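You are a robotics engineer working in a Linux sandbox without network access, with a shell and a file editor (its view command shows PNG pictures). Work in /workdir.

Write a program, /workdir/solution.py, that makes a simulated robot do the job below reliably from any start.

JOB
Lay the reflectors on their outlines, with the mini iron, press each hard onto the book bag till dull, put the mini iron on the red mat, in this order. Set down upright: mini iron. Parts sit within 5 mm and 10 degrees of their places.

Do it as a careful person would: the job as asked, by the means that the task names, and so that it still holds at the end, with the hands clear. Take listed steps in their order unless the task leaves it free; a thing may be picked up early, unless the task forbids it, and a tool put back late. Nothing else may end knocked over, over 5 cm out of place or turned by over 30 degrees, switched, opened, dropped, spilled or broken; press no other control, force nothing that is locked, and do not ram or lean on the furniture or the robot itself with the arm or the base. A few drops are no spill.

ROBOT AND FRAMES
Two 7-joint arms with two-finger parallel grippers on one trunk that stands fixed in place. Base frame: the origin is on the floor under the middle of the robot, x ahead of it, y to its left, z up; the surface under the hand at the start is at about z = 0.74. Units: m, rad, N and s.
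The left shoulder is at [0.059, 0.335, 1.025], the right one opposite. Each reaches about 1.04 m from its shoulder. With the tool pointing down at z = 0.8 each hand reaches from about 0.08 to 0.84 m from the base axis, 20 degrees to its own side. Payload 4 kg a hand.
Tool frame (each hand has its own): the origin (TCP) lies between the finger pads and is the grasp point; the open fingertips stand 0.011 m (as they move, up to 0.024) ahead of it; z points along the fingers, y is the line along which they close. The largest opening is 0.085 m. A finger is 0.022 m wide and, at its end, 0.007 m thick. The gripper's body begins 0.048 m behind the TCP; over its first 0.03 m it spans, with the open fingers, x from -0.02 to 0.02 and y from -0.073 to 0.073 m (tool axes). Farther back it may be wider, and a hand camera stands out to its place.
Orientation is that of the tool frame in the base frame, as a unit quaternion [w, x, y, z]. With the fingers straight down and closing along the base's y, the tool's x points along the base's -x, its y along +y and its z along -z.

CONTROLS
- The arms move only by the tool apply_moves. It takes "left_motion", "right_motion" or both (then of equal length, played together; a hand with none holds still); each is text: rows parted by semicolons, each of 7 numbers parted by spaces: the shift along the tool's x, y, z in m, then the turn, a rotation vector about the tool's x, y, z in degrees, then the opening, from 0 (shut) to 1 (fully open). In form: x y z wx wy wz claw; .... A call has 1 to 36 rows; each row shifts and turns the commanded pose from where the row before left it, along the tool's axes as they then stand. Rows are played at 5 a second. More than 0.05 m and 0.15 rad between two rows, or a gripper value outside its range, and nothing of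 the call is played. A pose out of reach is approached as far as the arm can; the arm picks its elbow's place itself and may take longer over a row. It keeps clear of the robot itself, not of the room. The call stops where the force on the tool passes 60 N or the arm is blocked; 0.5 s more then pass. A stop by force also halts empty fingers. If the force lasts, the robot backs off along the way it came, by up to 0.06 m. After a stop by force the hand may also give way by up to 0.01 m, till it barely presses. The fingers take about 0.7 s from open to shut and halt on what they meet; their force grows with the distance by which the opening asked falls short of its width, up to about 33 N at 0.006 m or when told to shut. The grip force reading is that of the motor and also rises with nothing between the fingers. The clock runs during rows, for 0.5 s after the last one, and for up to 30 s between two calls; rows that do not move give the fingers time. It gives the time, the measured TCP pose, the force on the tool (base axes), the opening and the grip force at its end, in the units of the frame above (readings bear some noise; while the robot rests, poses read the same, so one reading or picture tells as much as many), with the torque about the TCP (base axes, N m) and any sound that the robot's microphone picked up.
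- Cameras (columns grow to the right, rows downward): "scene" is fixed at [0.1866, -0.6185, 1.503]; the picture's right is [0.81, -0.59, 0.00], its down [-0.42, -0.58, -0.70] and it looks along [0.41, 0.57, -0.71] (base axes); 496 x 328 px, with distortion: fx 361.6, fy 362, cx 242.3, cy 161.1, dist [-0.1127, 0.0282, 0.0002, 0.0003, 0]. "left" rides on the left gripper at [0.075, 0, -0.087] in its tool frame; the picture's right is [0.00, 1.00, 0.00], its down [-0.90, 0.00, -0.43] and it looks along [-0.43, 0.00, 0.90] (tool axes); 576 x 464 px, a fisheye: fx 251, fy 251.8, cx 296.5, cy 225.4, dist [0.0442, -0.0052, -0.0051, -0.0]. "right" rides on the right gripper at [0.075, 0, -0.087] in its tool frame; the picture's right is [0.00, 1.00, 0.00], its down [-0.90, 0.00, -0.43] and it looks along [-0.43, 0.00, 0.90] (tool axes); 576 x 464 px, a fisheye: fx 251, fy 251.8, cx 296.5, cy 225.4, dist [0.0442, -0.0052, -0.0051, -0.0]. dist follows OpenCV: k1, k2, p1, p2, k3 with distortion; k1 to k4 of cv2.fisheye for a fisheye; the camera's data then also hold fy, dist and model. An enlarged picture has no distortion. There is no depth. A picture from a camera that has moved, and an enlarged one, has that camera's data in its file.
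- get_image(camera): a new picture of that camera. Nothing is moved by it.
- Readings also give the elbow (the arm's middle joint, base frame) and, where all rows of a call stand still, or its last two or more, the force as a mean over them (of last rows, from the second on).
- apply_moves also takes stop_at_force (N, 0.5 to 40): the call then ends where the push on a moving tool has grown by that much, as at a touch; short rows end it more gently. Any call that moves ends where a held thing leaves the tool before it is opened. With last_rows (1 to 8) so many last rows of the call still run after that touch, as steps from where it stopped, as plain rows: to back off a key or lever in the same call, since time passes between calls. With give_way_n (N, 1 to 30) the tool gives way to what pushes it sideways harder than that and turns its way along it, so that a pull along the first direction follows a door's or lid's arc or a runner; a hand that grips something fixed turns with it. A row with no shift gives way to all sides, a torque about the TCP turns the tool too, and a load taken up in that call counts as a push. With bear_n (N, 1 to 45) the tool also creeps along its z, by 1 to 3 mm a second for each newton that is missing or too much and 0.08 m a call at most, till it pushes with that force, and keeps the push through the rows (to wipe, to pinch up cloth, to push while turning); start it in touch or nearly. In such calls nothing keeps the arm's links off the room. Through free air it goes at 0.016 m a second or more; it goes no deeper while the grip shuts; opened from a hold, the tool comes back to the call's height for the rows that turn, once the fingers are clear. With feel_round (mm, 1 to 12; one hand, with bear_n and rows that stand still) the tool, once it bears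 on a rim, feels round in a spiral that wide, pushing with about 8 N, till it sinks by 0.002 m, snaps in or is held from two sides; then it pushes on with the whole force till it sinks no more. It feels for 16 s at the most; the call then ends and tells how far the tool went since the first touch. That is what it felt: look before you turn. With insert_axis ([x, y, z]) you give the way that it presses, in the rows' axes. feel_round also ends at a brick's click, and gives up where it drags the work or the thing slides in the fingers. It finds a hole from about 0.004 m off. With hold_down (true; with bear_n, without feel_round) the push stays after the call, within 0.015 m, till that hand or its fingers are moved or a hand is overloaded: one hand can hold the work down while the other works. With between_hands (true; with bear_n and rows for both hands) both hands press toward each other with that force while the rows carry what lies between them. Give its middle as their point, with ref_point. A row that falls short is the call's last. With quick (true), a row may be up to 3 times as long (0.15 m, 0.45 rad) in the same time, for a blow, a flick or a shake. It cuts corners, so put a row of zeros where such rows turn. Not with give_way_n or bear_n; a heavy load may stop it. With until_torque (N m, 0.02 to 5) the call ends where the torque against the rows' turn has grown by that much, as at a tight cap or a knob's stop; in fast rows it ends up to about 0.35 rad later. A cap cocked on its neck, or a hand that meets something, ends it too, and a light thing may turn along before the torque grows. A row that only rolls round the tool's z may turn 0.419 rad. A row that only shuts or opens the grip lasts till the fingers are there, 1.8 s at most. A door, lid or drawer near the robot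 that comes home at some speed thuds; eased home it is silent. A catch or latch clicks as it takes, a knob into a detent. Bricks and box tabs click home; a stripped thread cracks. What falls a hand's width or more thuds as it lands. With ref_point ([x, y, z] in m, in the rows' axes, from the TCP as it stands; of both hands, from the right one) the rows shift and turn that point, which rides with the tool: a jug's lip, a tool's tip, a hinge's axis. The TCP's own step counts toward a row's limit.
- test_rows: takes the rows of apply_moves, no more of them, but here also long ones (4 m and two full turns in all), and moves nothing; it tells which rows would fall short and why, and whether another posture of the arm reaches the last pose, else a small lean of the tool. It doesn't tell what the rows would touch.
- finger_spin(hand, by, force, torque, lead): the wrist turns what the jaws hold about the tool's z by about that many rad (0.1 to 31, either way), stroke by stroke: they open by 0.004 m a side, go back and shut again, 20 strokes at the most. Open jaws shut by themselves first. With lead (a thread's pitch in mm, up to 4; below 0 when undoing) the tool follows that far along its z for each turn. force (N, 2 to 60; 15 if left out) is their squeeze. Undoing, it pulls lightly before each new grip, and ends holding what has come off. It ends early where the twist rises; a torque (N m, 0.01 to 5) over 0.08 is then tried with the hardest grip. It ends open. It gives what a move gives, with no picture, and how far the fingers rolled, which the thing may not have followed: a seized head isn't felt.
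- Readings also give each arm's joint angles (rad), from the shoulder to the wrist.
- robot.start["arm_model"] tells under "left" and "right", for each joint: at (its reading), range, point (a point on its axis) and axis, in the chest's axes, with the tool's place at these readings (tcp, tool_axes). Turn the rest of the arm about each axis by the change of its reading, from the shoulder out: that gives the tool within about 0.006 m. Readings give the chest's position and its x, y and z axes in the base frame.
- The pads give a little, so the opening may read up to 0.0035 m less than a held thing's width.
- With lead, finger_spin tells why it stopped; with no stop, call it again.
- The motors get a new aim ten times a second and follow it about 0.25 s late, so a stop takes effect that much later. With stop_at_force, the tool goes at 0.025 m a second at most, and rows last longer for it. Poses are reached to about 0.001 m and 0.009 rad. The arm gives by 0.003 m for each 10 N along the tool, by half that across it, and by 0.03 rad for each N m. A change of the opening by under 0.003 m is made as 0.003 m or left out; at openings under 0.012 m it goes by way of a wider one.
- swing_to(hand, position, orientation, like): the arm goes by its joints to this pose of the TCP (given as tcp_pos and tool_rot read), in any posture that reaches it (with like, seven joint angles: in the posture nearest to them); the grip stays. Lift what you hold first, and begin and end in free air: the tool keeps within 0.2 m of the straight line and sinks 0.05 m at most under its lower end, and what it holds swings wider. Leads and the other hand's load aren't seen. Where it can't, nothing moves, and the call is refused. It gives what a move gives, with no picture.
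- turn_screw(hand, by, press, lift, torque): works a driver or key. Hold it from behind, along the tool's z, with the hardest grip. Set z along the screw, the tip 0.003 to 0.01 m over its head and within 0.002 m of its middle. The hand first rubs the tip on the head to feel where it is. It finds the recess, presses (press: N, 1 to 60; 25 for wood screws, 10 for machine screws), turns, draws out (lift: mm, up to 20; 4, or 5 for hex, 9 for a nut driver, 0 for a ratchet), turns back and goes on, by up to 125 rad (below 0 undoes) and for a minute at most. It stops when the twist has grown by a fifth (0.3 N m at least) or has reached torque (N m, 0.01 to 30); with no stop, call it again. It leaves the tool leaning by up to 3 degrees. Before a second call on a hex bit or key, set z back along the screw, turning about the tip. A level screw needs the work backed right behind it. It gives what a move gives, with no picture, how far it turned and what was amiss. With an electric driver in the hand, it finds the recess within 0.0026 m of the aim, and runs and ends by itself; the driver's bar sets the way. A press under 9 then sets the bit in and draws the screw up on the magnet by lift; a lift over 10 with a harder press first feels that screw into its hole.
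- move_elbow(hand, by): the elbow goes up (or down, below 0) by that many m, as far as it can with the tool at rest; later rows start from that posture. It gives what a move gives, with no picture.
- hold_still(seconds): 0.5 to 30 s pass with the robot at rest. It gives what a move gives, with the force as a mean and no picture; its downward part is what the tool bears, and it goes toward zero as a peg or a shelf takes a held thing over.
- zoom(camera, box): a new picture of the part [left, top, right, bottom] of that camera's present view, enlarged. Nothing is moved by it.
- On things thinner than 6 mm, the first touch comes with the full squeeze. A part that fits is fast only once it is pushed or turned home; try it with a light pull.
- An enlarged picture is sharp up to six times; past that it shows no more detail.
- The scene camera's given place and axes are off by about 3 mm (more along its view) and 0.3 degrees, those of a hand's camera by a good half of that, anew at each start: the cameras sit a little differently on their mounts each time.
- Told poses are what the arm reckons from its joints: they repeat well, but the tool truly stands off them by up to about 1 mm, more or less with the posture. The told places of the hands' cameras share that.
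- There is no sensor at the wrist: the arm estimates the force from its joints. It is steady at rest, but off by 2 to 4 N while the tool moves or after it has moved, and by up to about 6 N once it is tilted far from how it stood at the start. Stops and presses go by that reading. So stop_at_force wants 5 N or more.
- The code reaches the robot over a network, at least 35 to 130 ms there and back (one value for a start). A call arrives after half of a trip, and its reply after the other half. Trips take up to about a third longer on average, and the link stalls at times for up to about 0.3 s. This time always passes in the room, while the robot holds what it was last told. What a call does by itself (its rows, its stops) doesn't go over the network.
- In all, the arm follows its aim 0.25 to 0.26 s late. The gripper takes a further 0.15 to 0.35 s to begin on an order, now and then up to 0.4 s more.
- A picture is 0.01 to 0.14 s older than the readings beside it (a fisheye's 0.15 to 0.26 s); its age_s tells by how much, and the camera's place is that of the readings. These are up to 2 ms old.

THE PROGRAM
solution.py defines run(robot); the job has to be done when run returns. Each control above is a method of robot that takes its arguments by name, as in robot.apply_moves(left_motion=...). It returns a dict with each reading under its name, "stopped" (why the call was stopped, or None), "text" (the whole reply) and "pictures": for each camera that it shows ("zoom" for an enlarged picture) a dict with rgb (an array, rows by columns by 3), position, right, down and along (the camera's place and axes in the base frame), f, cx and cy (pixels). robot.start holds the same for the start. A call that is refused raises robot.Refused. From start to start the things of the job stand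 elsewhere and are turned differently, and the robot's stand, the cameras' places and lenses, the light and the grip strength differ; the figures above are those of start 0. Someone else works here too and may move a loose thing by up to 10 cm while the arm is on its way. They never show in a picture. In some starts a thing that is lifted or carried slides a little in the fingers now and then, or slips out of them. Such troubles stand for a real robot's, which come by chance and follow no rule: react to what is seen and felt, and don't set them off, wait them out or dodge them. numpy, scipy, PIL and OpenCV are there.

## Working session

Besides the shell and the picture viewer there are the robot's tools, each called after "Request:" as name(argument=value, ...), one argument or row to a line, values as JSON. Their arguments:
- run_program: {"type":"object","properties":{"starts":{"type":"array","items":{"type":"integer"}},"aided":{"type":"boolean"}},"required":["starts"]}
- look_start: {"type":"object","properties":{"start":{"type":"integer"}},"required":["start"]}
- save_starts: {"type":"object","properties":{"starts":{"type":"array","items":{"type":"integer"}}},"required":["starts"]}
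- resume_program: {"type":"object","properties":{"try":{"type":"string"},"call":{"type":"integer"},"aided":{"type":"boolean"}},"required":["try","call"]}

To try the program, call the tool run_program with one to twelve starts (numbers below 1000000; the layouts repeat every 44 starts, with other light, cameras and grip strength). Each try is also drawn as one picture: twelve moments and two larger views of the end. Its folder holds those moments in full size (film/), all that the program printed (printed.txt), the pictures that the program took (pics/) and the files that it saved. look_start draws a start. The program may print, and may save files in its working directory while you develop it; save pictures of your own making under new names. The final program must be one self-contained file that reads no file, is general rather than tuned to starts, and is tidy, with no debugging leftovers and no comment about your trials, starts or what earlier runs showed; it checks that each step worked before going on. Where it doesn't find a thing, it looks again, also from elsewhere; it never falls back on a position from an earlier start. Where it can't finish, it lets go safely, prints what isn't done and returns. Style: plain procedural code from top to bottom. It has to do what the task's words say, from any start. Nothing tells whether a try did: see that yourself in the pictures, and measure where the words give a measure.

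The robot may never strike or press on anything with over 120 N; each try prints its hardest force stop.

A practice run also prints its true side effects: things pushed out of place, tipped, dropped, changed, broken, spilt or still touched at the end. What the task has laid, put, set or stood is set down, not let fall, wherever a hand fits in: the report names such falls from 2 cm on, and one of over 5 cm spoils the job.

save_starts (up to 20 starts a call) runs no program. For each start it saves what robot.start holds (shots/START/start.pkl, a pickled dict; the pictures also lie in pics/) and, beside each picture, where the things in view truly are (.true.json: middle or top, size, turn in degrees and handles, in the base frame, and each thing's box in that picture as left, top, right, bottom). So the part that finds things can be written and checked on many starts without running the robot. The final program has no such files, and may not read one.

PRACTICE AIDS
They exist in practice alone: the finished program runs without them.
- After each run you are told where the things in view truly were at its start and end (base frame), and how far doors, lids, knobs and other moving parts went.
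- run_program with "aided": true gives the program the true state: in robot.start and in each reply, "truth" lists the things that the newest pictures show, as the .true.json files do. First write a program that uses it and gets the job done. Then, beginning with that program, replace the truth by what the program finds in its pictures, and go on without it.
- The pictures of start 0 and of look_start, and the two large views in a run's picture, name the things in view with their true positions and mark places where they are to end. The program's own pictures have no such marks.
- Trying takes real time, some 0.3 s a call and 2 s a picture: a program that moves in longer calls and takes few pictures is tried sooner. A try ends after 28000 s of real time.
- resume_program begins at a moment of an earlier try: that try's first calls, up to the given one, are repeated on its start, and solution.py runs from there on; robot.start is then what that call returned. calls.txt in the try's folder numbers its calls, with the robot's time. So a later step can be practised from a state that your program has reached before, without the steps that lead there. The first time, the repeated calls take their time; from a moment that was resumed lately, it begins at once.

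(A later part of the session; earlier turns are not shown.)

```bash
cd /workdir/dev && cat vision.py
```

```text
"""Lay the reflectors on the book bag's outlines, iron them on, and put the iron on the red mat.

Lengths are in metres and angles in degrees. A hand's attitude is its heading (the direction of the
camera side of the gripper) and its lean (how far the fingers point that way from straight down).
"""

from itertools import product

import cv2
import numpy as np
from scipy.spatial.transform import Rotation

UP = np.array([0.0, 0.0, 1.0])
TABLE = 0.74
OPEN = 0.085
SHOULDER = {"left": np.array([0.06, 0.332, 1.025]), "right": np.array([0.06, -0.332, 1.025])}
REST = {"left": np.array([0.42, 0.38, 0.98]), "right": np.array([0.42, -0.38, 0.98])}
INWARD = {"left": -90, "right": 90}
OTHER = {"left": "right", "right": "left"}
POSTURE = [-0.5, 0.3, -0.4, 1.6, 0.2, 1.2, 1.3]  # elbow up, wrist far from its stops

# Shapes seen from above, counter-clockwise. The iron's origin lies under the middle of its handle.
SHAPES = {
    "chevron": [(0.0205, 0), (-0.0005, 0.028), (-0.0205, 0.028), (0.0005, 0), (-0.0205, -0.028), (-0.0005, -0.028)],
    "dot": [(0.019 * np.cos(a), 0.019 * np.sin(a)) for a in np.radians(np.arange(0, 360, 9))],
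    "bar": [(0.04, 0.016), (-0.04, 0.016), (-0.04, -0.016), (0.04, -0.016)],
    "iron": [(0.0805, 0), (0.0565, 0.0186), (0.0365, 0.0273), (0.0165, 0.032), (-0.008, 0.0337), (-0.041, 0.0315),
             (-0.041, -0.0315), (-0.008, -0.0337), (0.0165, -0.032), (0.0365, -0.0273), (0.0565, -0.0186)],
    "mat": [(0.09, 0.06), (-0.09, 0.06), (-0.09, -0.06), (0.09, -0.06)],
}
KINDS = ["chevron", "dot", "bar"]
PERIOD = {"chevron": 360, "dot": 1, "bar": 180}  # turn after which a reflector looks the same
PINCHES = {  # ways to take one: the hand's heading to it, where along it, how wide it is there, and a cost
    "chevron": [(0, -0.0105, 0.056, 0), (180, -0.0105, 0.056, 0), (90, 0.0064, 0.028, 30), (270, 0.0064, 0.028, 30)],
    "dot": [(turn, 0, 0.038, 20 if turn % 180 else 0) for turn in range(0, 360, 30)],
    "bar": [(0, -0.028, 0.032, 0), (180, 0.028, 0.032, 0), (0, 0, 0.032, 15), (180, 0, 0.032, 15),
            (0, 0.028, 0.032, 30), (180, -0.028, 0.032, 30), (90, 0, 0.08, 40), (270, 0, 0.08, 40)],
}
THICK = 0.0024  # of a reflector
LINE = 0.00265  # from a reflector's edge to the outer edge of its outline
BODY, HANDLE = 0.0315, 0.076  # tops of the iron's body and handle over its sole
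HANDLE_WIDTH = 0.0275
AHEAD, MIDDLE = 0.008, 0.018  # from under the handle to where the sole presses, and to the sole's middle
CLEAR = 0.88  # height at which an empty hand travels
LOW = 0.014  # of the fingertips over the bag while they carry a reflector
CARRY = 0.047  # of the iron: if it slides down in the fingers, it still clears the reflectors
MOST_TRIES = 14  # at one outline

now = {}  # the latest readings
cameras = {}  # per camera: colour gains, and the mount of a hand's camera
bag = {}  # its place and angle, and its outlines
spare = []  # reflectors seen that are not yet in an outline
failures = []  # hand, middle and heading of each grip that did not get its reflector laid
iron, mat = {}, {}  # where they were last seen
grip = {}  # per hand: the opening asked
held = {}  # per hand that has taken a thing: how that sits in it


# ---------------------------------------------------------------- geometry

def unit(angle):
    return np.array([np.cos(np.radians(angle)), np.sin(np.radians(angle)), 0.0])


def wrap(angle, period=360):
    return (angle + period / 2) % period - period / 2


def turned(points, angle):
    c, s, _ = unit(angle)
    return np.asarray(points) @ np.array([[c, s], [-s, c]])


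def apart(a, b):
    return np.linalg.norm(a[:2] - b[:2])


def at_height(point, z):
    return np.array([point[0], point[1], z])


def sighted_at(eye, point, z):
    """Where the line of sight through a point is at height z."""
    return eye + (point - eye) * (eye[2] - z) / (eye[2] - point[2])


def rim(kind, grow=0.0):
    """Points along a shape's edge, and the outward normals there."""
    corners = np.array(SHAPES[kind])
    points, normals = [], []
    for a, b in zip(corners, np.roll(corners, -1, 0)):
        length = np.linalg.norm(b - a)
        along = (b - a) / length
        normal = np.array([along[1], -along[0]])
        n = max(1, int(length / 0.003) - 1)
        for s in length / 2 + 0.003 * (np.arange(n) - (n - 1) / 2):
            points.append(a + s * along + grow * normal)
            normals.append(normal)
    return np.array(points), np.array(normals)


def depth_in(kind, points):
    """How far each point lies inside a shape (below 0: outside)."""
    contour = np.float32(SHAPES[kind])
    return np.array([cv2.pointPolygonTest(contour, (float(x), float(y)), True) for x, y in points])


def depth_on(thing, points):
    return depth_in(thing["kind"], turned(points[:, :2] - thing["at"][:2], -thing["angle"]))


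def rim_points(thing, grow=0.0):
    return thing["at"][:2] + turned(rim(thing["kind"], grow)[0], thing["angle"])


def face_points(thing):
    grid = np.mgrid[-0.039:0.04:0.003, -0.027:0.028:0.003].reshape(2, -1).T
    return thing["at"][:2] + turned(grid[depth_in(thing["kind"], grid) > 0.003], thing["angle"])


def place_of(outline):
    """An outline as a thing in the base frame."""
    at = bag["at"] + np.append(turned(outline["offset"], bag["angle"]), 0)
    return {"kind": outline["kind"], "at": at, "angle": bag["angle"] + outline["turn"]}


def among_outlines(point, within):
    return any(apart(point, place_of(outline)["at"]) < within for outline in bag["outlines"])


# ---------------------------------------------------------------- pictures

def project(camera, points):
    d = points - camera["position"]
    x, y, z = d @ camera["right"], d @ camera["down"], d @ camera["along"]
    k = camera.get("dist")
    if camera.get("model") == "fisheye":
        r = np.hypot(x, y) + 1e-9
        a = np.arctan2(r, z)
        gain = a * (1 + k[0] * a ** 2 + k[1] * a ** 4 + k[2] * a ** 6 + k[3] * a ** 8) / r
    else:
        gain = 1 / np.maximum(z, 1e-3)
        if k is not None:
            r2 = np.minimum((x * x + y * y) * gain ** 2, 2)
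            gain = gain * (1 + k[0] * r2 + k[1] * r2 ** 2)
    return camera["cx"] + camera["f"] * x * gain, camera["cy"] + camera.get("fy", camera["f"]) * y * gain


def grey_gains(rgb):
    """Channel gains that take the colour cast out of the lightest things in view."""
    pixels = rgb.reshape(-1, 3)
    light = pixels.min(1)
    grey = np.median(pixels[light >= np.percentile(light, 92)], axis=0)
    return np.float32(grey.mean() / grey)


def top_view(picture, centre, half, res):
    """The level square round centre as seen in the picture: rows along x, columns along y."""
    steps = np.arange(-half, half, res)
    u, v = project(picture, centre + np.stack(np.meshgrid(steps, steps, [0.0], indexing="ij"), -1)[:, :, 0])
    rgb = cv2.remap(picture["rgb"], np.float32(u), np.float32(v), cv2.INTER_LINEAR, borderMode=cv2.BORDER_REPLICATE)
    rgb = cv2.GaussianBlur(rgb, (0, 0), max(0.5, 0.0003 / res)) + 1
    rows, cols = picture["rgb"].shape[:2]
    seen = np.float32((u > 1) & (u < cols - 2) & (v > 1) & (v < rows - 2))
    return {"rgb": rgb, "white": rgb.min(2), "seen": seen, "corner": centre[:2] - half, "res": res,
            "z": centre[2], "eye": np.array(picture["position"])}


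def sample(view, image, points):
    cells = np.float32((points - view["corner"]) / view["res"]).reshape(len(points), -1, 2)
    values = cv2.remap(image, cells[..., 1].copy(), cells[..., 0].copy(), cv2.INTER_LINEAR)
    return values.reshape(points.shape[:-1] + image.shape[2:])


def disc(view, diameter):
    n = 2 * int(round(diameter / view["res"] / 2)) + 1
    return cv2.getStructuringElement(cv2.MORPH_ELLIPSE, (n, n))


def without_lines(view):
    return cv2.morphologyEx(view["white"], cv2.MORPH_OPEN, disc(view, 0.003))


def coloured(rgb, name):
    r, g, b = np.moveaxis(rgb, -1, 0)
    if name == "blue":
        return (b > 1.7 * r) & (b > 1.35 * g) & (b > 25)
    if name == "red":
        return (r > 2 * g) & (r > 2 * b) & (r > 35)
    if name == "teal":
        return (g > 1.25 * r) & (b > 1.15 * r) & (b < 1.25 * g) & (g > 28)
    return (rgb.max(-1) < 1.3 * rgb.min(-1)) & (g > 40)


def blob(view, colour, least_area):
    """The rectangle round the largest patch of a colour."""
    mask = np.uint8(coloured(view["rgb"], colour) & (view["seen"] > 0))
    mask = cv2.morphologyEx(mask, cv2.MORPH_OPEN, np.ones((3, 3)))
    mask = cv2.morphologyEx(mask, cv2.MORPH_CLOSE, disc(view, 0.008))
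    contours = cv2.findContours(mask, cv2.RETR_EXTERNAL, cv2.CHAIN_APPROX_SIMPLE)[0]
    contour = max(contours, key=cv2.contourArea, default=None)
    if contour is None or cv2.contourArea(contour) * view["res"] ** 2 < least_area:
        return None
    middle, size, angle = cv2.minAreaRect(contour[:, :, ::-1].copy())
    return {"at": np.append(view["corner"] + np.array(middle) * view["res"], view["z"]),
            "angle": angle if size[0] > size[1] else angle + 90}


def candidates(view, image, kind, edge):
    """Rough places and angles at which the image darkens outward all along the edge."""
    gx, gy = np.gradient(cv2.GaussianBlur(np.log(image), (0, 0), 0.8))
    size = np.hypot(gx, gy) + 1e-9
    pad = int(0.05 / view["res"])
    maps = []
    for c, s, _ in map(unit, range(0, 360, 15)):
        strength = np.minimum(size / 0.03, 1) * np.maximum(-(gx * c + gy * s) / size, 0) ** 8 * view["seen"]
        maps.append(np.pad(cv2.dilate(np.float32(strength), np.ones((2, 2))), pad))
    rows, cols = image.shape
    best, best_angle = np.zeros_like(image), np.zeros_like(image)
    for angle in range(0, PERIOD[kind], 6):
        points, normals = turned(edge[0][::2], angle), turned(edge[1][::2], angle)
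        ways = np.round(np.degrees(np.arctan2(normals[:, 1], normals[:, 0])) / 15).astype(int) % 24
        cells = np.round(points / view["res"]).astype(int) + pad
        score = sum(maps[way][i:i + rows, j:j + cols] for (i, j), way in zip(cells, ways)) / len(ways)
        best_angle[score > best] = angle
        best = np.maximum(best, score)
    peaks = np.argwhere((best == cv2.dilate(best, disc(view, 0.012))) & (best > 0.45))
    peaks = sorted(peaks, key=lambda p: -best[tuple(p)])[:10]
    return [(np.append(view["corner"] + p * view["res"], view["z"]), float(best_angle[tuple(p)])) for p in peaks]


def fit(view, image, edge, at, angle, reach=0.005, hold_height=0.01, hold_swell=1000):
    """Move an edge onto the nearby places where the image darkens outward.

    Its apparent size gives its height; swell allows for the blur of thin lines. The two holds weigh,
    in edge points, against a change of these.
    """
    res, xy, scale, swell = view["res"], at[:2].copy(), 1.0, 0.0
    size = np.sqrt((edge[0] ** 2).sum(1).mean())
    gap = max(1, int(round(0.0012 / res)))
    holds = np.array([0.01, 0.01, 0.05, hold_height, hold_swell])
    for span in (reach, 0.7 * reach, 0.002, 0.0015, 0.001):
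        normals = turned(edge[1], angle)
        arms = scale * turned(edge[0], angle) + swell * normals
        n = int(span / res) + 1
        offsets = res * (np.arange(2 * n + 1 + gap) - n - gap / 2)
        points = (xy + arms)[:, None] + offsets[None, :, None] * normals[:, None]
        profile = sample(view, image, points)
        drop = profile[:, :-gap] - profile[:, gap:]
        each, k = np.arange(len(arms)), drop.argmax(1)
        seen = sample(view, view["seen"], points).min(1) > 0.99
        found = seen & (drop[each, k] > 0.06 * profile[each, k]) & (k > 0) & (k < 2 * n)
        miss = (k - n) * res
        slopes = np.column_stack([normals, (arms[:, 0] * normals[:, 1] - arms[:, 1] * normals[:, 0]) / size,
                                  (arms * normals).sum(1) / size, np.ones(len(arms))])
        pull = holds * [0, 0, 0, (scale - 1) * size, swell]
        weight = found / (1 + (miss / span) ** 2)
        for _ in range(5):
            step = np.linalg.solve(slopes.T @ (weight[:, None] * slopes) + np.diag(holds), slopes.T @ (weight * miss) - pull)
            weight = found / (1 + ((miss - slopes @ step) / max(0.0004, span / 5)) ** 2) ** 2
        xy, angle = xy + step[:2], angle + np.degrees(step[2] / size)
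        scale, swell = np.clip(scale + step[3] / size, 0.6, 1.6), swell + step[4]
    hits = found & (abs(miss - slopes @ step) < 0.0008)
    return {"at": view["eye"] + (np.append(xy, view["z"]) - view["eye"]) / scale, "angle": angle,
            "hits": hits, "match": hits.mean(), "outside": xy + arms + 0.003 * normals}


def seen_all_round(kind, hits, share):
    """True if a fit has hit this share of a shape's ends and of its sides."""
    ends = abs(rim(kind)[1][:, 0]) > 0.5
    return min(hits[ends].mean(), hits[~ends].mean()) > share


# ---------------------------------------------------------------- finding things in a picture

def face_colours(picture, thing):
    view = top_view(picture, thing["at"], 0.05, 0.001)
    return sample(view, view["rgb"], face_points(thing))


def fit_reflector(picture, kind, at, angle):
    """Among the outlines a reflector's height is known, and its edge is told from their lines by being brighter."""
    on_bag = sighted_at(picture["position"], at, bag["at"][2] + THICK)
    if among_outlines(on_bag, 0.035):
        view = top_view(picture, on_bag, 0.055, 0.0003)
        part = fit(view, without_lines(view) ** 3, rim(kind), on_bag, angle, 0.006, 1000, 1)
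    else:
        view = top_view(picture, at, 0.055, 0.0003)
        part = fit(view, without_lines(view), rim(kind), at, angle, 0.006)
    part.update(kind=kind, angle=bag["angle"] if kind == "dot" else part["angle"])
    real = part["match"] > 0.6 and abs(part["at"][2] - at[2]) < 0.035
    return part if real and coloured(face_colours(picture, part), "grey").mean() > 0.85 else None


def find_reflectors(picture, kinds, centre, half):
    """The reflectors round centre, other than those that sit in their outlines."""
    view = top_view(picture, centre, half, 0.0015)
    image = without_lines(view)
    fits = [fit_reflector(picture, kind, *guess) for kind in kinds for guess in candidates(view, image, kind, rim(kind))]
    parts = []
    for part in sorted(filter(None, fits), key=lambda p: -p["match"]):
        new = all((depth_on(other, face_points(part)) > 0).mean() < 0.6 for other in parts)
        if new and seen_all_round(part["kind"], part["hits"], 0.3):
            parts.append(part)
    filled = [place_of(o) for o in bag["outlines"] if o["state"] != "open"]
    return [p for p in parts if all(p["kind"] != f["kind"] or apart(p["at"], f["at"]) > 0.02 for f in filled)]


def clutter(picture, part):
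    """Points on the edges of whatever lies round a reflector: rails, the bag's side, the board's."""
    view = top_view(picture, part["at"], 0.06, 0.001)
    steep = np.hypot(*np.gradient(np.log(view["rgb"][..., 1] + 30))) > 0.045
    points = view["corner"] + np.argwhere(steep) * view["res"]
    if among_outlines(part["at"], 0.035):
        return points[:0]
    return points[depth_on(part, points) < -0.0065]


def find_outlines(picture, centre):
    view = top_view(picture, centre, 0.19, 0.001)
    fits, outlines = [], []
    for kind in KINDS:
        for at, angle in candidates(view, view["white"], kind, rim(kind, LINE)):
            close = top_view(picture, at, 0.055, 0.0003)
            fits.append(dict(fit(close, close["white"], rim(kind, LINE), at, angle, 0.003, 1000, 0.01), kind=kind))
    for outline in sorted(fits, key=lambda o: -o["match"]):
        new = all(apart(outline["at"], other["at"]) > 0.04 for other in outlines)
        if new and outline["match"] > 0.88 and coloured(face_colours(picture, outline), "blue").mean() > 0.9:
            outlines.append(outline)
    return outlines


def learn_bag(picture, near):
    """Note the bag's place and the outlines on it."""
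    patch = blob(top_view(picture, near, 0.3, 0.002), "blue", 0.05)
    outlines = find_outlines(picture, patch["at"]) if patch else []
    if not outlines:
        return None
    view = top_view(picture, patch["at"], 0.19, 0.0004)
    heights = [fit(view, view["white"], rim("bar", LINE), o["at"], o["angle"], 0.002, 0.01, 0.01)["at"][2]
               for o in outlines if o["kind"] == "bar"]
    z = np.median(heights) if heights else near[2]
    bag.update(at=sighted_at(view["eye"], patch["at"], z), angle=patch["angle"], outlines=[])
    for o in outlines:
        offset = turned((sighted_at(view["eye"], o["at"], z) - bag["at"])[:2], -bag["angle"])
        turn = 0 if o["kind"] == "dot" else o["angle"] - bag["angle"]
        bag["outlines"].append({"kind": o["kind"], "offset": offset, "turn": turn, "state": "open", "tries": 0, "presses": 0})
    return bag


def bag_view(picture, centre, half, held=None):
    """A top view of the bag, in which what a held reflector hides counts as unseen."""
    view = top_view(picture, at_height(centre, bag["at"][2]), half, 0.0004)
    if held:
        eye = view["eye"]
        shade = eye[:2] + (rim_points(held, 0.005) - eye[:2]) * (eye[2] - view["z"]) / (eye[2] - held["at"][2])
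        cv2.fillPoly(view["seen"], [np.int32((shade - view["corner"])[:, ::-1] / view["res"])], 0)
    return view


def blue_at(view, points):
    return coloured(sample(view, view["rgb"], points), "blue") & (sample(view, view["seen"], points) > 0.99)


def follow_bag(picture, view):
    """Bring the bag's place up to date from the outlines in view. False if they are not found."""
    not_blue = np.minimum(view["rgb"][..., 0] / view["rgb"][..., 2], 0.75)
    image = cv2.morphologyEx(not_blue, cv2.MORPH_CLOSE, disc(view, 0.007))  # joins reflectors to their outlines
    rims = [(o, rim(o["kind"], LINE)) for o in bag["outlines"]]
    edge = (np.vstack([o["offset"] + turned(r[0], o["turn"]) for o, r in rims]),
            np.vstack([turned(r[1], o["turn"]) for o, r in rims]))
    nudges = sorted(([x, y, 0] for x in (-0.007, 0, 0.007) for y in (-0.007, 0, 0.007)), key=np.linalg.norm)
    guesses = [(bag["at"] + nudge, bag["angle"]) for nudge in nudges]
    patch = blob(top_view(picture, bag["at"], 0.35, 0.002), "blue", 0.05)
    if patch:
        guesses += [(patch["at"], patch["angle"]), (patch["at"], patch["angle"] + 180)]
    for at, angle in guesses:
        found = fit(view, image, edge, at, angle, 0.006, 0.3, 10)
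        on_bag = blue_at(view, found["outside"])
        normals = edge[1][found["hits"] & on_bag]
        both_ways = np.linalg.eigvalsh(normals.T @ normals)[0] > 15
        if both_ways and len(normals) > 0.7 * on_bag.sum() and abs(found["at"][2] - at[2]) < 0.012:
            bag.update(at=found["at"], angle=found["angle"])
            return True
    return False


def judge(picture, outline):
    """Note whether an outline is open, holds its reflector ("laid") or holds it dull, if the picture shows that."""
    place = place_of(outline)
    view = top_view(picture, place["at"], 0.055, 0.001)
    face = sample(view, view["rgb"], face_points(place))
    around = sample(view, view["rgb"], rim_points(place, 0.007))
    bare, covered, cloth = coloured(face, "blue"), coloured(face, "grey"), around[coloured(around, "blue")]
    if sample(view, view["seen"], face_points(place)).min() < 0.99 or len(cloth) < 10 or (bare | covered).mean() < 0.6:
        return
    outline["bare"] = bare.mean() > 0.02
    if outline["presses"] and covered.mean() > 0.5 and np.median(face[covered].min(1)) < np.median(cloth[:, 2]):
        outline["state"] = "dull"
        return
    part = fit_reflector(picture, place["kind"], place["at"] + THICK * UP, place["angle"])
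    inside = (part and not outline["bare"] and apart(part["at"], place["at"]) < 0.0033
              and abs(wrap(part["angle"] - place["angle"], PERIOD[place["kind"]])) < 6)
    outline["state"] = "laid" if inside else "open"


def find_iron(picture, near):
    """The point of the sole under the handle's middle, and the way that the nose points."""
    handle = blob(top_view(picture, near + HANDLE * UP, 0.2, 0.001), "teal", 0.0012)
    if handle is None:
        return None
    view = top_view(picture, at_height(handle["at"], near[2] + BODY), 0.1, 0.0005)
    body = max((fit(view, view["white"], rim("iron"), handle["at"], handle["angle"] + flip, 0.008) for flip in (0, 180)),
               key=lambda f: f["match"])
    if body["match"] < 0.45 or abs(body["at"][2] - view["z"]) > 0.035:
        return None
    sole = body["at"][2] - BODY
    return {"at": at_height(sighted_at(view["eye"], handle["at"], sole + HANDLE), sole), "angle": body["angle"]}


def find_mat(picture, near, angle=None):
    """The mat, from its red patch or, where the iron hides part of it, from its last place."""
    guesses = [] if angle is None else [(near, angle)]
    patch = blob(top_view(picture, near, 0.3, 0.002), "red", 0.008)
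    if patch:
        guesses.append((patch["at"], patch["angle"]))
    best = None
    for at, way in guesses:
        view = top_view(picture, at, 0.13, 0.0005)
        redness = np.maximum(1 - view["rgb"][..., 1] / view["rgb"][..., 0], 0.25) * (view["rgb"][..., 0] > 30)
        found = fit(view, np.float32(redness), rim("mat"), at, way, 0.012, 0.3)
        if seen_all_round("mat", found["hits"], 0.2) and (best is None or found["match"] > best["match"]):
            best = found
    return best
```

```bash
cd /workdir/dev && sed -n 392,404p control.py; cat debug.py; cat inj1.py; cat build.sh show.sh; ls ../runs | tail -12; sed -n 300,335p ../runs/019_start57/calls.txt | cut -c1-400
```

```text
    width = pinch[2]
    tcp, heading = grip_pose(part, pinch, lean)
    if not travel(robot, hand, tcp + 0.03 * UP - 0.01 * unit(heading), heading, lean, width + 0.014):
        return False
    found = find_again(look(robot, hand, part["at"], 0.06), part)
    if found is None:
        return False
    tcp, heading = grip_pose(found, pinch, lean)
    if not (move(robot, hand, tcp + 0.012 * UP, heading, lean) and touch(robot, hand, tcp[2])):
        return False
    openings = width + np.array([14, 14, 10, 10, 6, 6, 2, 2, -2, -7, -7]) / 1000
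    for first in (0, 8, 9):  # a finger that nudges the reflector can end the call early
        if bear(robot, hand, 8, -UP, openings[first:]):


# ================= debug harness
import pickle, copy, time, traceback
np.set_printoptions(precision=4, suppress=True, linewidth=220)
LOG = open('log.txt', 'w'); PICS = []; TRUTH = {}; DEPTH = [0]
def log(*a): print('  ' * DEPTH[0] + ' '.join(str(x) for x in a), file=LOG, flush=True)
def brief(x):
    if isinstance(x, dict):
        if 'rgb' in x: return '<pic>'
        if 'outlines' in x: return f"<bag {x['at']} {x['angle']:.1f} {''.join(o['state'][0] for o in x['outlines'])}>"
        if 'state' in x: return f"<O {x['kind']} {place_of(x)['at'][:2].round(3)} {x['state']} t{x['tries']} p{x['presses']} miss {1000*x.get('miss',0):.1f} shine {x.get('shine',0):.2f}>"
        if 'at' in x: return f"<{x.get('kind','')} {x['at']} {x['angle']:.1f} m{x.get('match',0):.2f}>"
    if isinstance(x, (list, tuple)): return '[' + ', '.join(brief(v) for v in x) + ']'
    if isinstance(x, (float, np.floating)): return f'{x:.4g}'
    if isinstance(x, Proxy): return ''
    return str(x)
def traced(name, enter=True, after=None):
    f = globals()[name]
    def g(*a, **k):
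        if enter: log('>', name, brief(a)); DEPTH[0] += 1
        try: r = f(*a, **k)
        finally:
            if enter: DEPTH[0] -= 1
        log('<', name, brief(r), after(*a) if after else '')
        return r
    globals()[name] = g
def true_of(name): return [(t['centre'], t['yaw'], t['tilt']) for t in TRUTH.get('t', []) if t['name'] == name and 'centre' in t]
def nearest_true(kind, at):
    ts = true_of('mini iron' if kind == 'iron' else 'reflective ' + kind)
    return min(ts, key=lambda t: np.linalg.norm(np.array(t[0]) - at), default='')
class Proxy:
    def __init__(s, r): s.r = r; s.start = r.start; s.Refused = r.Refused; s.n = 0
    def __getattr__(s, name):
        def call(**k):
            r = getattr(s.r, name)(**k); s.n += 1
            if 'truth' in r: TRUTH['t'] = r['truth']
            if name in ('zoom', 'get_image'):
                p = dict(r['pictures']['zoom' if name == 'zoom' else k['camera']])
                p.update(n=s.n, hand=k['camera'], gains=cameras[k['camera']]['gains'], truth=r.get('truth'), bag=copy.deepcopy(bag), mat=copy.deepcopy(mat),
                         held={h: in_hand(h) for h in held}, tag=[f.name for f in traceback.extract_stack() if f.name in TAGS][-1])
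                PICS.append(p); log('#', s.n, name, k, 'pic', len(PICS) - 1, p['tag'])
            else:
                h = k.get('hand') or ('left' if 'left_motion' in k else 'right')
                opt = {a: b for a, b in k.items() if a in ('bear_n', 'stop_at_force')}
                log('#', s.n, f"t={r['time']} {name[:5]} {h} {r[h + '_tcp_pos']} o {r[h + '_opening']} F {r[h + '_force']} q {np.round(r[h + '_joint angles'], 1)}", opt or '', (r['stopped'] or '')[:110])
            return r
        return call
TAGS = ['glimpse', 'look_down', 'pick_up', 'bring', 'lay', 'grasp_iron', 'press', 'put_iron_back']
for _n in ('find_bag', 'search', 'lay', 'pick_up', 'bring', 'grasp_iron', 'press', 'put_iron_back', 'iron_on_mat', 'let_go', 'grip_handle'): traced(_n)
traced('follow_bag', False, lambda *a: brief(bag) + str(true_of('book bag')))
_judge = judge
def judge(p, o):
    _judge(p, o)
    pl = place_of(o); part = fit_reflector(p, pl['kind'], pl['at'] + THICK * UP, pl['angle'])
    view = top_view(p, pl['at'], 0.055, 0.001)
    ar = sample(view, view['rgb'], pl['at'][:2] + turned(rim(pl['kind'], 0.007)[0], pl['angle'])); cl = ar[coloured(ar, 'blue')]
    if part and len(cl): o['miss'] = apart(part['at'], pl['at']); o['shine'] = np.median(face_colours(p, pl).min(1)) / np.median(cl[:, 2])
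    return part
traced('judge', False, lambda p, o: brief(o) + str(nearest_true(o['kind'], place_of(o)['at'])))
traced('find_again', False, lambda p, q: brief(q) + str(nearest_true(q['kind'], q['at'])))
traced('note_spare', False, lambda *a: brief(spare))
traced('check_hold', False, lambda p, h: brief(in_hand(h)) + str(held[h]['offset']) + str(nearest_true(held[h]['kind'], in_hand(h)['at'])))
traced('find_iron', False, lambda *a: str(true_of('mini iron')))
traced('find_mat', False, lambda *a: str(true_of('red mat')))
for _n in ('learn_bag', 'glimpse', 'plan_iron'): traced(_n, False)
_run = run
def run(robot):
    try: _run(Proxy(robot))
    finally: pickle.dump(PICS, open('pics.pkl', 'wb'))

# ---- fault injection: reflectors dropped in the carry, or set down somewhere else
RNG = [None]; COUNT = {'drop': 0, 'moved': 0}
_play = play
def play(robot, hand, rows, **opt):
    stack = [f.name for f in traceback.extract_stack()]
    if hand in held and holding(hand) and 'carry' in stack and 'misplace' not in stack and held[hand]['kind'] != 'iron' and len(rows) > 4 and COUNT['drop'] < 4 and RNG[0].random() < 0.3:
        k = RNG[0].integers(0, len(rows) - 2); COUNT['drop'] += 1
        if k: _play(robot, hand, rows[:k])
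        log('TROUBLE drop', brief(in_hand(hand)))
        _play(robot, hand, still([held[hand]['width'] + 0.008] * 4))
        _play(robot, hand, still([grip[hand]] * 3))
        return False
    return _play(robot, hand, rows, **opt)
_bring = bring
def misplace(robot, hand):
    t = in_hand(hand)
    for _ in range(100):
        to = t['at'] + RNG[0].uniform(0.04, 0.1) * unit(RNG[0].uniform(0, 360)); h = attitude(hand)[0] + RNG[0].uniform(-40, 40)
        if all(apart(to, o['at']) > 0.075 for o in other_reflectors()) and to[0] < bag['at'][0] + 0.13 and abs(to[1] - bag['at'][1]) > 0.19 and reaches(hand, to + 0.02 * UP, h, held[hand]['lean']): break
    else: return False
    log('TROUBLE moved', t['kind'], to); COUNT['moved'] += 1
    carry(robot, hand, at_height(to, bag['at'][2]), h, LOW)
    return True
def bring(robot, hand, outline, turn):
    if COUNT['moved'] < 2 and RNG[0].random() < 0.3 and misplace(robot, hand): return False
    return _bring(robot, hand, outline, turn)
_run2 = run
def run(robot):
    RNG[0] = np.random.default_rng(int(robot.start['pictures']['scene']['rgb'].sum()))
    _run2(robot)
#!/bin/bash
cd /workdir/dev; cat vision.py control.py > core.py
if [ "$1" = final ]; then cp core.py ../solution.py; else cat core.py debug.py $1 > ../solution.py; fi
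python -c "import ast;ast.parse(open('/workdir/solution.py').read())"
#!/bin/bash
# show.sh run from to
sed -n "$2,$3p" /workdir/runs/$1/log.txt | grep -v '< judge' | sed 's/ q \[[^]]*\]//; s/; the commanded.*//; s/stopped in row/STOP/; s/ ([a-z]* hand): / /; s/the force on the tool changed by as much as was asked/touch/; s/apply //; s/  */ /g; s/{.camera.*} //' | cut -c1-${4:-170}
018_start54
018_start55
018_start56
018_start57
019_start51
019_start53
019_start57
019_start58
019_start59
019_start60
019_start61
019_start62
300 634.8 s apply_moves
301 636.2 s apply_moves
302 637.1 s apply_moves
303 638.3 s apply_moves
304 639.3 s apply_moves
305 639.3 s zoom
306 640.4 s apply_moves
307 641.5 s apply_moves
308 644.6 s apply_moves
309 645.8 s apply_moves
310 645.8 s zoom
311 647.9 s apply_moves
312 650.7 s apply_moves
313 650.7 s zoom
314 651.7 s apply_moves
315 652.6 s apply_moves
316 655.6 s apply_moves
317 656.8 s apply_moves
318 656.9 s zoom
319 658.8 s apply_moves
320 661.5 s apply_moves
321 661.6 s zoom
322 662.6 s apply_moves
323 663.4 s apply_moves
324 666.5 s apply_moves
325 667.7 s apply_moves
326 667.7 s zoom
327 669.7 s apply_moves
328 672.5 s apply_moves
329 672.5 s zoom
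330 673.5 s apply_moves
331 674.5 s apply_moves
332 677.6 s apply_moves
333 678.8 s apply_moves
334 678.8 s zoom
335 680.9 s apply_moves
```

```bash
cd /workdir/dev && sed -n 370,392p control.py; grep -n "# 28[0-9] \|# 29[0-9] \|# 30[0-9] \|# 31[0-6] " ../runs/019_start57/log.txt | cut -d: -f1 | sed -n '1p;$p'; ls ../runs/019_start57
```

```text
        if among_outlines(part["at"], 0.07):
            return -1, 0, way
        return KINDS.index(part["kind"]), apart(part["at"], bag["at"]), -way

    for part, outline in sorted(((p, o) for p in spare for o in to_fill() if p["kind"] == o["kind"]), key=order):
        plan = plan_grip(part, outline)
        if plan:
            return part, outline, plan
    return None


def find_again(picture, part):
    """A reflector close to where it was. One that lies aslant fits badly from near, so its colour has to do."""
    parts = find_reflectors(picture, [part["kind"]], part["at"], 0.07)
    found = min(parts, key=lambda other: np.linalg.norm(other["at"] - part["at"]), default=None)
    if found is None or np.linalg.norm(found["at"] - part["at"]) > 0.025:
        return part if coloured(face_colours(picture, part), "grey").mean() > 0.6 else None
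    turn = wrap(found["angle"] - part["angle"], PERIOD[part["kind"]])
    return dict(found, angle=part["angle"] + turn) if abs(turn) < 20 else None


def pick_up(robot, hand, part, lean, pinch):
    width = pinch[2]
576
652
calls.txt
film
film.png
log.txt
pics
pics.pkl
printed.txt
solution.py
```

```bash
cd /workdir/dev && sed -n 520,660p ../runs/019_start57/log.txt | cut -c1-290
```

```text
    # 256 zoom {'camera': 'left', 'box': [122, 0, 462, 340]} pic 44 bring
    < check_hold None <bar [0.5432 0.0383 0.7824] 90.2 m0.00>[0.0264 0.0004 0.0193]([0.541, 0.038, 0.782], 0.0, 6)
    < follow_bag True <bag [ 0.5911 -0.03    0.7664] 90.5 llllllol>[([0.604, -0.03, 0.756], -90.0, 0)]
    # 257 t=554.8 apply left [0.5394, 0.0378, 0.8048] o 0.0319 F [2.2, -0.6, -2.9] q [ 0.8  0.9  0.5  1.4 -0.5  1.  -1.8]  
  < bring True 
  > let_go [, left, 0.7664]
    # 258 t=556.5 apply left [0.5392, 0.0375, 0.7921] o 0.0319 F [2.0, -1.1, -1.4] q [ 0.8  0.9  0.5  1.4 -0.5  1.  -1.8] {'stop_at_force': 6} stopped in row 6 (left hand): the force on the tool changed by as much as was asked; the commanded pose now li
    # 259 t=558.7 apply left [0.5393, 0.0376, 0.7922] o 0.0441 F [1.9, -1.1, -1.4] q [ 0.8  0.9  0.5  1.4 -0.5  1.  -1.8]  
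    # 260 t=559.8 apply left [0.5397, 0.0372, 0.8224] o 0.0441 F [3.4, 0.2, -1.2] q [ 0.8  0.9  0.5  1.4 -0.4  1.  -1.8]  
  < let_go True 
  # 261 t=561.7 apply left [0.5403, -0.0074, 0.88] o 0.0851 F [0.1, -0.4, 0.1] q [ 0.9  0.8  0.5  1.2 -0.4  1.2 -1.9]  
  # 262 zoom {'camera': 'left', 'box': [181, 0, 413, 231]} pic 45 lay
  < follow_bag True <bag [ 0.5913 -0.0308  0.766 ] 90.3 llllllol>[([0.604, -0.03, 0.756], -90.0, 0)]
  < judge <bar [0.54   0.0622 0.7684] 90.3 m1.00> <O bar [0.54  0.064] laid t1 p0 miss 1.7 shine 1.61>([0.537, 0.064, 0.766], 0.0, 0)
< lay None 
> search []
  # 263 t=566.0 apply left [0.5322, -0.0307, 0.9723] o 0.0851 F [0.4, -1.1, -2.0] q [ 0.8  0.7  0.2  1.1 -0.1  1.3 -0.6]  
  # 264 zoom {'camera': 'left', 'box': [155, 0, 438, 283]} pic 46 look_down
  < follow_bag True <bag [ 0.5883 -0.0318  0.7654] 90.1 llllllll>[([0.604, -0.03, 0.756], -90.0, 0)]
  < judge <chevron [0.6167 0.0232 0.7678] 269.9 m1.00> <O chevron [0.617 0.023] laid t1 p0 miss 0.7 shine 1.59>([0.617, 0.025, 0.766], -90.0, 0)
  < judge <chevron [ 0.6173 -0.0325  0.7678] 269.7 m1.00> <O chevron [ 0.617 -0.032] laid t1 p0 miss 0.6 shine 1.62>([0.617, -0.031, 0.766], -90.0, 0)
  < judge <chevron [ 0.6173 -0.0872  0.7678] 269.6 m1.00> <O chevron [ 0.617 -0.087] laid t1 p0 miss 0.2 shine 1.59>([0.617, -0.085, 0.766], -91.0, 0)
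  < judge <dot [ 0.6168 -0.1481  0.7678] 90.1 m0.85> <O dot [ 0.618 -0.147] laid t6 p0 miss 1.2 shine 1.47>([0.617, -0.145, 0.766], -100.0, 0)
  < judge <dot [0.6177 0.0826 0.7678] 90.1 m0.90> <O dot [0.617 0.083] laid t3 p0 miss 0.5 shine 1.49>([0.618, 0.085, 0.766], -67.0, 0)
  < judge <bar [ 0.5379 -0.1266  0.7678] 89.9 m1.00> <O bar [ 0.537 -0.127] laid t1 p0 miss 0.8 shine 1.43>([0.538, -0.124, 0.766], 180.0, 0)
  < judge <bar [0.5375 0.0614 0.7678] 90.1 m1.00> <O bar [0.537 0.063] laid t1 p0 miss 1.6 shine 1.48>([0.537, 0.064, 0.766], 0.0, 0)
  < judge <bar [ 0.5386 -0.0328  0.7678] 90.7 m0.88> <O bar [ 0.537 -0.032] laid t1 p0 miss 1.5 shine 1.45>([0.539, -0.031, 0.766], 1.0, 0)
  < note_spare None []
< search None 
# 265 get_image {'camera': 'scene'} pic 47 glimpse
< glimpse [ 0.584 -0.324  0.754] 
# 266 t=573.0 apply left [0.4196, 0.3803, 0.9794] o 0.0851 F [1.8, -1.5, -3.5] q [-0.2  0.2 -0.   1.9  0.   1.1  1.7]  
# 267 t=577.1 apply right [0.5244, -0.3239, 0.9606] o 0.0851 F [-0.2, 2.9, -1.9] q [-0.   0.4 -0.1  1.7  0.   1.  -0. ]  
# 268 zoom {'camera': 'right', 'box': [154, 0, 438, 283]} pic 48 look_down
< find_mat < [ 0.5856 -0.3224  0.748 ] 179.8 m1.00> [([0.587, -0.32, 0.751], 0.0, 0)]
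> grasp_iron []
  # 269 t=578.4 apply right [0.5264, -0.3227, 0.9544] o 0.0851 F [-0.4, 2.2, 0.3] q [-0.   0.4 -0.1  1.7  0.   1.  -0. ]  
  # 270 zoom {'camera': 'right', 'box': [155, 0, 438, 283]} pic 49 look_down
  < find_iron < [ 0.5701 -0.3224  0.7536] 359.8 m0.00> [([0.591, -0.32, 0.792], 0.0, 0)]
  < plan_iron [right, 15, 0] 
  # 271 t=580.6 apply right [0.5737, -0.3223, 0.8813] o 0.0604 F [-1.7, 1.2, 0.2] q [-0.   0.5 -0.   1.8  0.1  0.6 -0.1]  
  # 272 zoom {'camera': 'right', 'box': [192, 139, 399, 346]} pic 50 grasp_iron
  < find_iron < [ 0.5716 -0.3219  0.7521] 360.0 m0.00> [([0.591, -0.32, 0.792], 0.0, 0)]
  # 273 t=581.8 apply right [0.5743, -0.3222, 0.8705] o 0.0604 F [-0.1, 1.2, 0.1] q [-0.   0.5 -0.   1.8  0.1  0.5 -0.1]  
  # 274 t=584.4 apply right [0.5745, -0.322, 0.8257] o 0.0604 F [-0.2, 0.5, 1.0] q [-0.   0.6 -0.   1.9  0.1  0.4 -0.1] {'stop_at_force': 10} 
  > grip_handle [, right, 0.81]
    # 275 t=585.7 apply right [0.5746, -0.322, 0.8258] o 0.0426 F [-0.4, 1.2, 0.8] q [ 0.   0.6 -0.   1.9  0.1  0.4 -0.1]  
    # 276 t=587.6 apply right [0.574, -0.3222, 0.8099] o 0.0426 F [1.4, 1.1, 0.3] q [ 0.   0.6 -0.   1.9  0.1  0.4 -0.1] {'stop_at_force': 6} stopped in row 7 (right hand): the force on the tool changed by as much as was asked; the commanded pose now l
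    # 277 t=589.9 apply right [0.5747, -0.3206, 0.8114] o 0.0277 F [-0.8, 3.3, 3.7] q [ 0.   0.6 -0.   1.9  0.1  0.4 -0.1]  
  < grip_handle None 
  # 278 t=591.2 apply right [0.5742, -0.3221, 0.8566] o 0.0277 F [-0.7, 1.7, -4.5] q [-0.   0.5 -0.   1.8  0.1  0.5 -0.1]  
< grasp_iron None 
> press [, right, <O dot [ 0.618 -0.147] laid t6 p0 miss 1.2 shine 1.47>, 285]
  # 279 t=592.4 apply right [0.5739, -0.3221, 0.8706] o 0.0198 F [-0.7, 1.8, -0.7] q [-0.   0.5 -0.   1.8  0.1  0.5 -0.1]  stopped in row 1 (right hand): the held thing left the tool; the commanded pose is now the measured one
< press False 
> let_go [, right]
  # 280 t=594.7 apply right [0.5739, -0.3221, 0.8707] o 0.0581 F [-1.0, 1.8, -0.9] q [-0.   0.5 -0.   1.8  0.1  0.5 -0.1]  
  # 281 t=596.2 apply right [0.5736, -0.3225, 0.9407] o 0.0581 F [-2.0, 1.6, -1.9] q [-0.   0.4 -0.   1.7  0.   0.7 -0.1]  
< let_go False 
> grasp_iron []
  # 282 t=598.0 apply right [0.5117, -0.3227, 0.9552] o 0.0851 F [-0.7, 2.5, -0.5] q [-0.   0.4 -0.1  1.7  0.   1.  -0. ]  
  # 283 zoom {'camera': 'right', 'box': [155, 0, 438, 282]} pic 51 look_down
  < find_iron < [ 0.5765 -0.3251  0.7533] 357.9 m0.00> [([0.598, -0.323, 0.792], -2.0, 0)]
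  < plan_iron [right, 15, 0] 
  # 284 t=600.2 apply right [0.5798, -0.3258, 0.8806] o 0.06 F [-2.5, 3.5, -1.5] q [ 0.   0.5 -0.   1.8  0.1  0.6 -0.1]  
  # 285 zoom {'camera': 'right', 'box': [191, 139, 398, 346]} pic 52 grasp_iron
  < find_iron < [ 0.5778 -0.3248  0.7515] 358.0 m0.00> [([0.598, -0.323, 0.792], -2.0, 0)]
  # 286 t=601.4 apply right [0.5801, -0.325, 0.869] o 0.06 F [-0.1, 2.9, 1.5] q [-0.   0.5 -0.   1.8  0.   0.5 -0.1]  
  # 287 t=604.0 apply right [0.5805, -0.3251, 0.8243] o 0.06 F [-0.7, 0.4, 2.0] q [ 0.   0.6 -0.   1.8  0.   0.4 -0.1] {'stop_at_force': 10} 
  > grip_handle [, right, 0.8094]
    # 288 t=605.3 apply right [0.5803, -0.325, 0.8245] o 0.0422 F [-0.8, 0.5, 1.8] q [ 0.   0.6 -0.   1.8  0.   0.4 -0.1]  
    # 289 t=607.2 apply right [0.5806, -0.325, 0.8099] o 0.0422 F [0.5, 1.3, 0.7] q [ 0.   0.6 -0.   1.9  0.1  0.4 -0.1] {'stop_at_force': 6} stopped in row 7 (right hand): the force on the tool changed by as much as was asked; the commanded pose now l
    # 290 t=609.1 apply right [0.5806, -0.3231, 0.8114] o 0.0277 F [0.8, 3.9, 2.7] q [ 0.   0.6 -0.   1.9  0.1  0.4 -0.1]  
  < grip_handle None 
  # 291 t=610.5 apply right [0.5799, -0.3257, 0.8564] o 0.0277 F [-1.2, 3.3, -6.2] q [-0.   0.6 -0.   1.8  0.   0.5 -0.1]  
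< grasp_iron None 
# 292 t=611.6 apply right [0.5706, -0.3198, 0.8529] o 0.0277 F [-1.0, 3.3, -5.4] q [-0.   0.6 -0.   1.9  0.   0.5 -0.1]  
# 293 t=617.4 apply left [0.5297, -0.0319, 0.9728] o 0.0851 F [1.1, -1.6, -1.7] q [ 0.8  0.7  0.1  1.1 -0.   1.3 -0.6]  
# 294 zoom {'camera': 'left', 'box': [154, 0, 437, 283]} pic 53 look_down
< follow_bag True <bag [ 0.588  -0.0315  0.7651] 90.1 llllllll>[([0.604, -0.03, 0.756], -90.0, 0)]
< judge <chevron [0.6166 0.0235 0.7675] 270.0 m1.00> <O chevron [0.617 0.023] laid t1 p0 miss 0.6 shine 1.58>([0.617, 0.025, 0.766], -90.0, 0)
< judge <chevron [ 0.617  -0.0322  0.7675] 269.7 m1.00> <O chevron [ 0.617 -0.032] laid t1 p0 miss 0.6 shine 1.61>([0.617, -0.031, 0.766], -90.0, 0)
< judge <chevron [ 0.6172 -0.0868  0.7675] 269.7 m1.00> <O chevron [ 0.617 -0.087] laid t1 p0 miss 0.1 shine 1.58>([0.617, -0.085, 0.766], -91.0, 0)
< judge <dot [ 0.6163 -0.1476  0.7675] 90.1 m0.90> <O dot [ 0.617 -0.147] laid t6 p0 miss 1.3 shine 1.46>([0.617, -0.145, 0.766], -100.0, 0)
< judge <dot [0.6175 0.0828 0.7675] 90.1 m0.95> <O dot [0.617 0.083] laid t3 p0 miss 0.6 shine 1.47>([0.618, 0.085, 0.766], -67.0, 0)
< judge <bar [ 0.5375 -0.1261  0.7675] 89.8 m1.00> <O bar [ 0.537 -0.127] laid t1 p0 miss 1.0 shine 1.43>([0.538, -0.124, 0.766], 180.0, 0)
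< judge <bar [0.5375 0.0617 0.7675] 90.0 m1.00> <O bar [0.537 0.063] laid t1 p0 miss 1.7 shine 1.50>([0.537, 0.064, 0.766], 0.0, 0)
< judge <bar [ 0.5386 -0.0326  0.7675] 90.6 m0.85> <O bar [ 0.537 -0.032] laid t1 p0 miss 1.7 shine 1.45>([0.539, -0.031, 0.766], 1.0, 0)
< note_spare None []
> press [, right, <O dot [ 0.617 -0.147] laid t6 p0 miss 1.3 shine 1.46>, 285]
  # 295 t=619.6 apply right [0.5711, -0.3197, 0.8706] o 0.0277 F [-1.9, 2.3, -4.1] q [-0.   0.5 -0.   1.8  0.   0.5 -0.1]  
  # 296 t=622.5 apply right [0.6108, -0.146, 0.8683] o 0.0277 F [-0.4, -0.2, -2.9] q [ 0.3  0.6 -0.1  1.6  0.1  0.7 -0.2]  
  # 297 zoom {'camera': 'right', 'box': [128, 59, 468, 399]} pic 54 press
  < check_hold None <iron [ 0.6086 -0.149   0.8104] 375.3 m0.00>[-0.0177  0.002   0.0552]([0.628, -0.142, 0.849], 15.0, 0)
  < follow_bag True <bag [ 0.5866 -0.0322  0.7601] 89.8 llllllll>[([0.604, -0.03, 0.756], -90.0, 0)]
  # 298 t=624.0 apply right [0.61, -0.1476, 0.8649] o 0.0277 F [-0.7, 0.9, -4.4] q [ 0.3  0.7 -0.1  1.6  0.1  0.6 -0.2]  
  # 299 t=627.1 apply right [0.6109, -0.1469, 0.8246] o 0.0277 F [-1.4, 2.9, -1.8] q [ 0.3  0.7 -0.1  1.6  0.1  0.5 -0.2] {'stop_at_force': 6} stopped in row 13 (right hand): the force on the tool changed by as much as was asked; the commanded pose now 
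  # 300 t=634.8 apply right [0.6112, -0.1465, 0.8243] o 0.0277 F [-6.1, 1.6, 33.0] q [ 0.3  0.7 -0.1  1.6  0.1  0.5 -0.2] {'bear_n': 35} 
  # 301 t=636.2 apply right [0.6139, -0.1455, 0.8443] o 0.0277 F [1.5, 1.7, -4.9] q [ 0.3  0.7 -0.1  1.6  0.1  0.6 -0.2]  
  # 302 t=637.1 apply right [0.614, -0.1458, 0.865] o 0.0277 F [-1.5, 3.7, -4.8] q [ 0.3  0.7 -0.1  1.6  0.1  0.6 -0.2]  
  # 303 t=638.3 apply right [0.6103, -0.147, 0.8646] o 0.0277 F [-0.8, 2.6, -4.4] q [ 0.3  0.7 -0.1  1.6  0.1  0.6 -0.2]  
< press True 
> press [, right, <O chevron [ 0.616 -0.088] laid t1 p0 miss 0.1 shine 1.58>, 105]
  # 304 t=639.3 apply right [0.6107, -0.1173, 0.8654] o 0.0277 F [-0.5, 3.8, -5.5] q [ 0.3  0.7 -0.1  1.6  0.1  0.7 -0.2]  
  # 305 zoom {'camera': 'right', 'box': [95, 53, 433, 390]} pic 55 press
  < check_hold None <iron [ 0.6084 -0.1198  0.8065] 375.1 m0.00>[-0.018   0.002   0.0561]([0.627, -0.113, 0.846], 15.0, 1)
  < follow_bag True <bag [ 0.5879 -0.031   0.7613] 90.0 llllllll>[([0.605, -0.03, 0.756], -90.0, 0)]
  # 306 t=640.4 apply right [0.6105, -0.1176, 0.8653] o 0.0277 F [-0.6, 3.6, -5.5] q [ 0.3  0.7 -0.1  1.6  0.1  0.7 -0.2]  
  # 307 t=641.5 apply right [0.6102, -0.1173, 0.8606] o 0.0277 F [-1.8, 2.1, -4.2] q [ 0.3  0.7 -0.1  1.6  0.1  0.6 -0.2] {'stop_at_force': 6} 
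< press False 
# 308 t=644.6 apply right [0.5709, -0.3206, 0.8534] o 0.0277 F [-1.4, 4.5, -4.5] q [ 0.   0.5 -0.   1.9  0.1  0.5 -0.1]  
# 309 t=645.8 apply left [0.5289, -0.0305, 0.9685] o 0.0851 F [1.7, -1.6, -2.7] q [ 0.8  0.7  0.1  1.1 -0.   1.3 -0.6]  
# 310 zoom {'camera': 'left', 'box': [155, 0, 437, 282]} pic 56 look_down
< follow_bag True <bag [ 0.5884 -0.0314  0.7656] 90.1 llllllll>[([0.605, -0.03, 0.756], -90.0, 0)]
< judge <chevron [0.6169 0.0236 0.768 ] 269.8 m1.00> <O chevron [0.618 0.024] laid t1 p0 miss 0.7 shine 1.58>([0.617, 0.025, 0.766], -90.0, 0)
< judge <chevron [ 0.6175 -0.0321  0.768 ] 269.8 m1.00> <O chevron [ 0.618 -0.032] laid t1 p0 miss 0.6 shine 1.60>([0.617, -0.031, 0.766], -90.0, 0)
< judge <chevron [ 0.6177 -0.0868  0.768 ] 269.7 m1.00> <O chevron [ 0.618 -0.087] laid t1 p0 miss 0.2 shine 1.58>([0.618, -0.085, 0.766], -90.0, 0)
< judge <dot [ 0.618  -0.1456  0.7681] 90.1 m1.00> <O dot [ 0.618 -0.147] dull t6 p1 miss 1.3 shine 0.70>([0.617, -0.145, 0.766], -100.0, 0)
< judge <dot [0.6179 0.083  0.768 ] 90.1 m0.93> <O dot [0.618 0.083] laid t3 p0 miss 0.5 shine 1.48>([0.618, 0.085, 0.766], -67.0, 0)
< judge <bar [ 0.5381 -0.1261  0.768 ] 90.0 m1.00> <O bar [ 0.538 -0.127] laid t1 p0 miss 0.9 shine 1.42>([0.538, -0.124, 0.766], 180.0, 0)
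< judge <bar [0.5376 0.0618 0.768 ] 90.2 m1.00> <O bar [0.537 0.063] laid t1 p0 miss 1.7 shine 1.51>([0.537, 0.064, 0.766], 0.0, 0)
< judge <bar [ 0.5389 -0.0325  0.768 ] 90.6 m0.81> <O bar [ 0.538 -0.032] laid t1 p0 miss 1.6 shine 1.47>([0.539, -0.031, 0.766], 1.0, 0)
< note_spare None []
> press [, right, <O chevron [ 0.618 -0.087] laid t1 p0 miss 0.2 shine 1.58>, 105]
  # 311 t=647.9 apply right [0.5713, -0.3207, 0.8706] o 0.0277 F [0.1, 4.3, -7.9] q [ 0.   0.5 -0.   1.8  0.1  0.5 -0.1]  
  # 312 t=650.7 apply right [0.6052, -0.1192, 0.8706] o 0.0277 F [-1.1, 2.5, -4.5] q [ 0.4  0.7 -0.   1.6  0.1  0.7 -0.3]  
  # 313 zoom {'camera': 'right', 'box': [92, 44, 431, 383]} pic 57 press
  < check_hold None <iron [ 0.6031 -0.1215  0.8108] 372.5 m0.00>[-0.018   0.0017  0.057 ]([0.622, -0.116, 0.851], 13.0, 0)
  < follow_bag True <bag [ 0.5877 -0.0308  0.761 ] 89.9 llldllll>[([0.605, -0.03, 0.756], -90.0, 0)]
  # 314 t=651.7 apply right [0.6051, -0.1195, 0.8706] o 0.0277 F [-1.1, 2.4, -4.6] q [ 0.4  0.6 -0.   1.6  0.1  0.7 -0.3]  
  # 315 t=652.6 apply right [0.6054, -0.1199, 0.8687] o 0.0277 F [0.2, 3.0, -3.5] q [ 0.4  0.7 -0.   1.6  0.1  0.7 -0.3] {'stop_at_force': 6} 
< press False 
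# 316 t=655.6 apply right [0.5696, -0.3203, 0.853] o 0.0277 F [0.1, 0.6, -4.5] q [ 0.   0.5 -0.   1.9  0.1  0.5 -0.1]  
# 317 t=656.8 apply left [0.5281, -0.0313, 0.9668] o 0.0847 F [-0.1, -0.8, -1.5] q [ 0.8  0.7  0.1  1.1 -0.   1.3 -0.6]  
# 318 zoom {'camera': 'left', 'box': [155, 0, 439, 283]} pic 58 look_down
< follow_bag True <bag [ 0.5883 -0.0315  0.7654] 90.2 llldllll>[([0.605, -0.03, 0.756], -90.0, 0)]
< judge <chevron [0.6167 0.0235 0.7678] 270.0 m1.00> <O chevron [0.617 0.023] laid t1 p0 miss 0.7 shine 1.58>([0.617, 0.025, 0.766], -90.0, 0)
< judge <chevron [ 0.6174 -0.0323  0.7678] 269.9 m1.00> <O chevron [ 0.618 -0.032] laid t1 p0 miss 0.6 shine 1.61>([0.617, -0.031, 0.766], -90.0, 0)
< judge <chevron [ 0.6176 -0.0869  0.7678] 269.8 m1.00> <O chevron [ 0.618 -0.087] laid t1 p0 miss 0.2 shine 1.58>([0.618, -0.085, 0.766], -90.0, 0)
< judge <dot [ 0.618  -0.146   0.7679] 90.2 m1.00> <O dot [ 0.618 -0.147] dull t6 p1 miss 1.0 shine 0.70>([0.617, -0.145, 0.766], -100.0, 0)
< judge <dot [0.6184 0.0838 0.7678] 90.2 m0.75> <O dot [0.617 0.083] laid t3 p0 miss 1.1 shine 1.47>([0.618, 0.085, 0.766], -67.0, 0)
```

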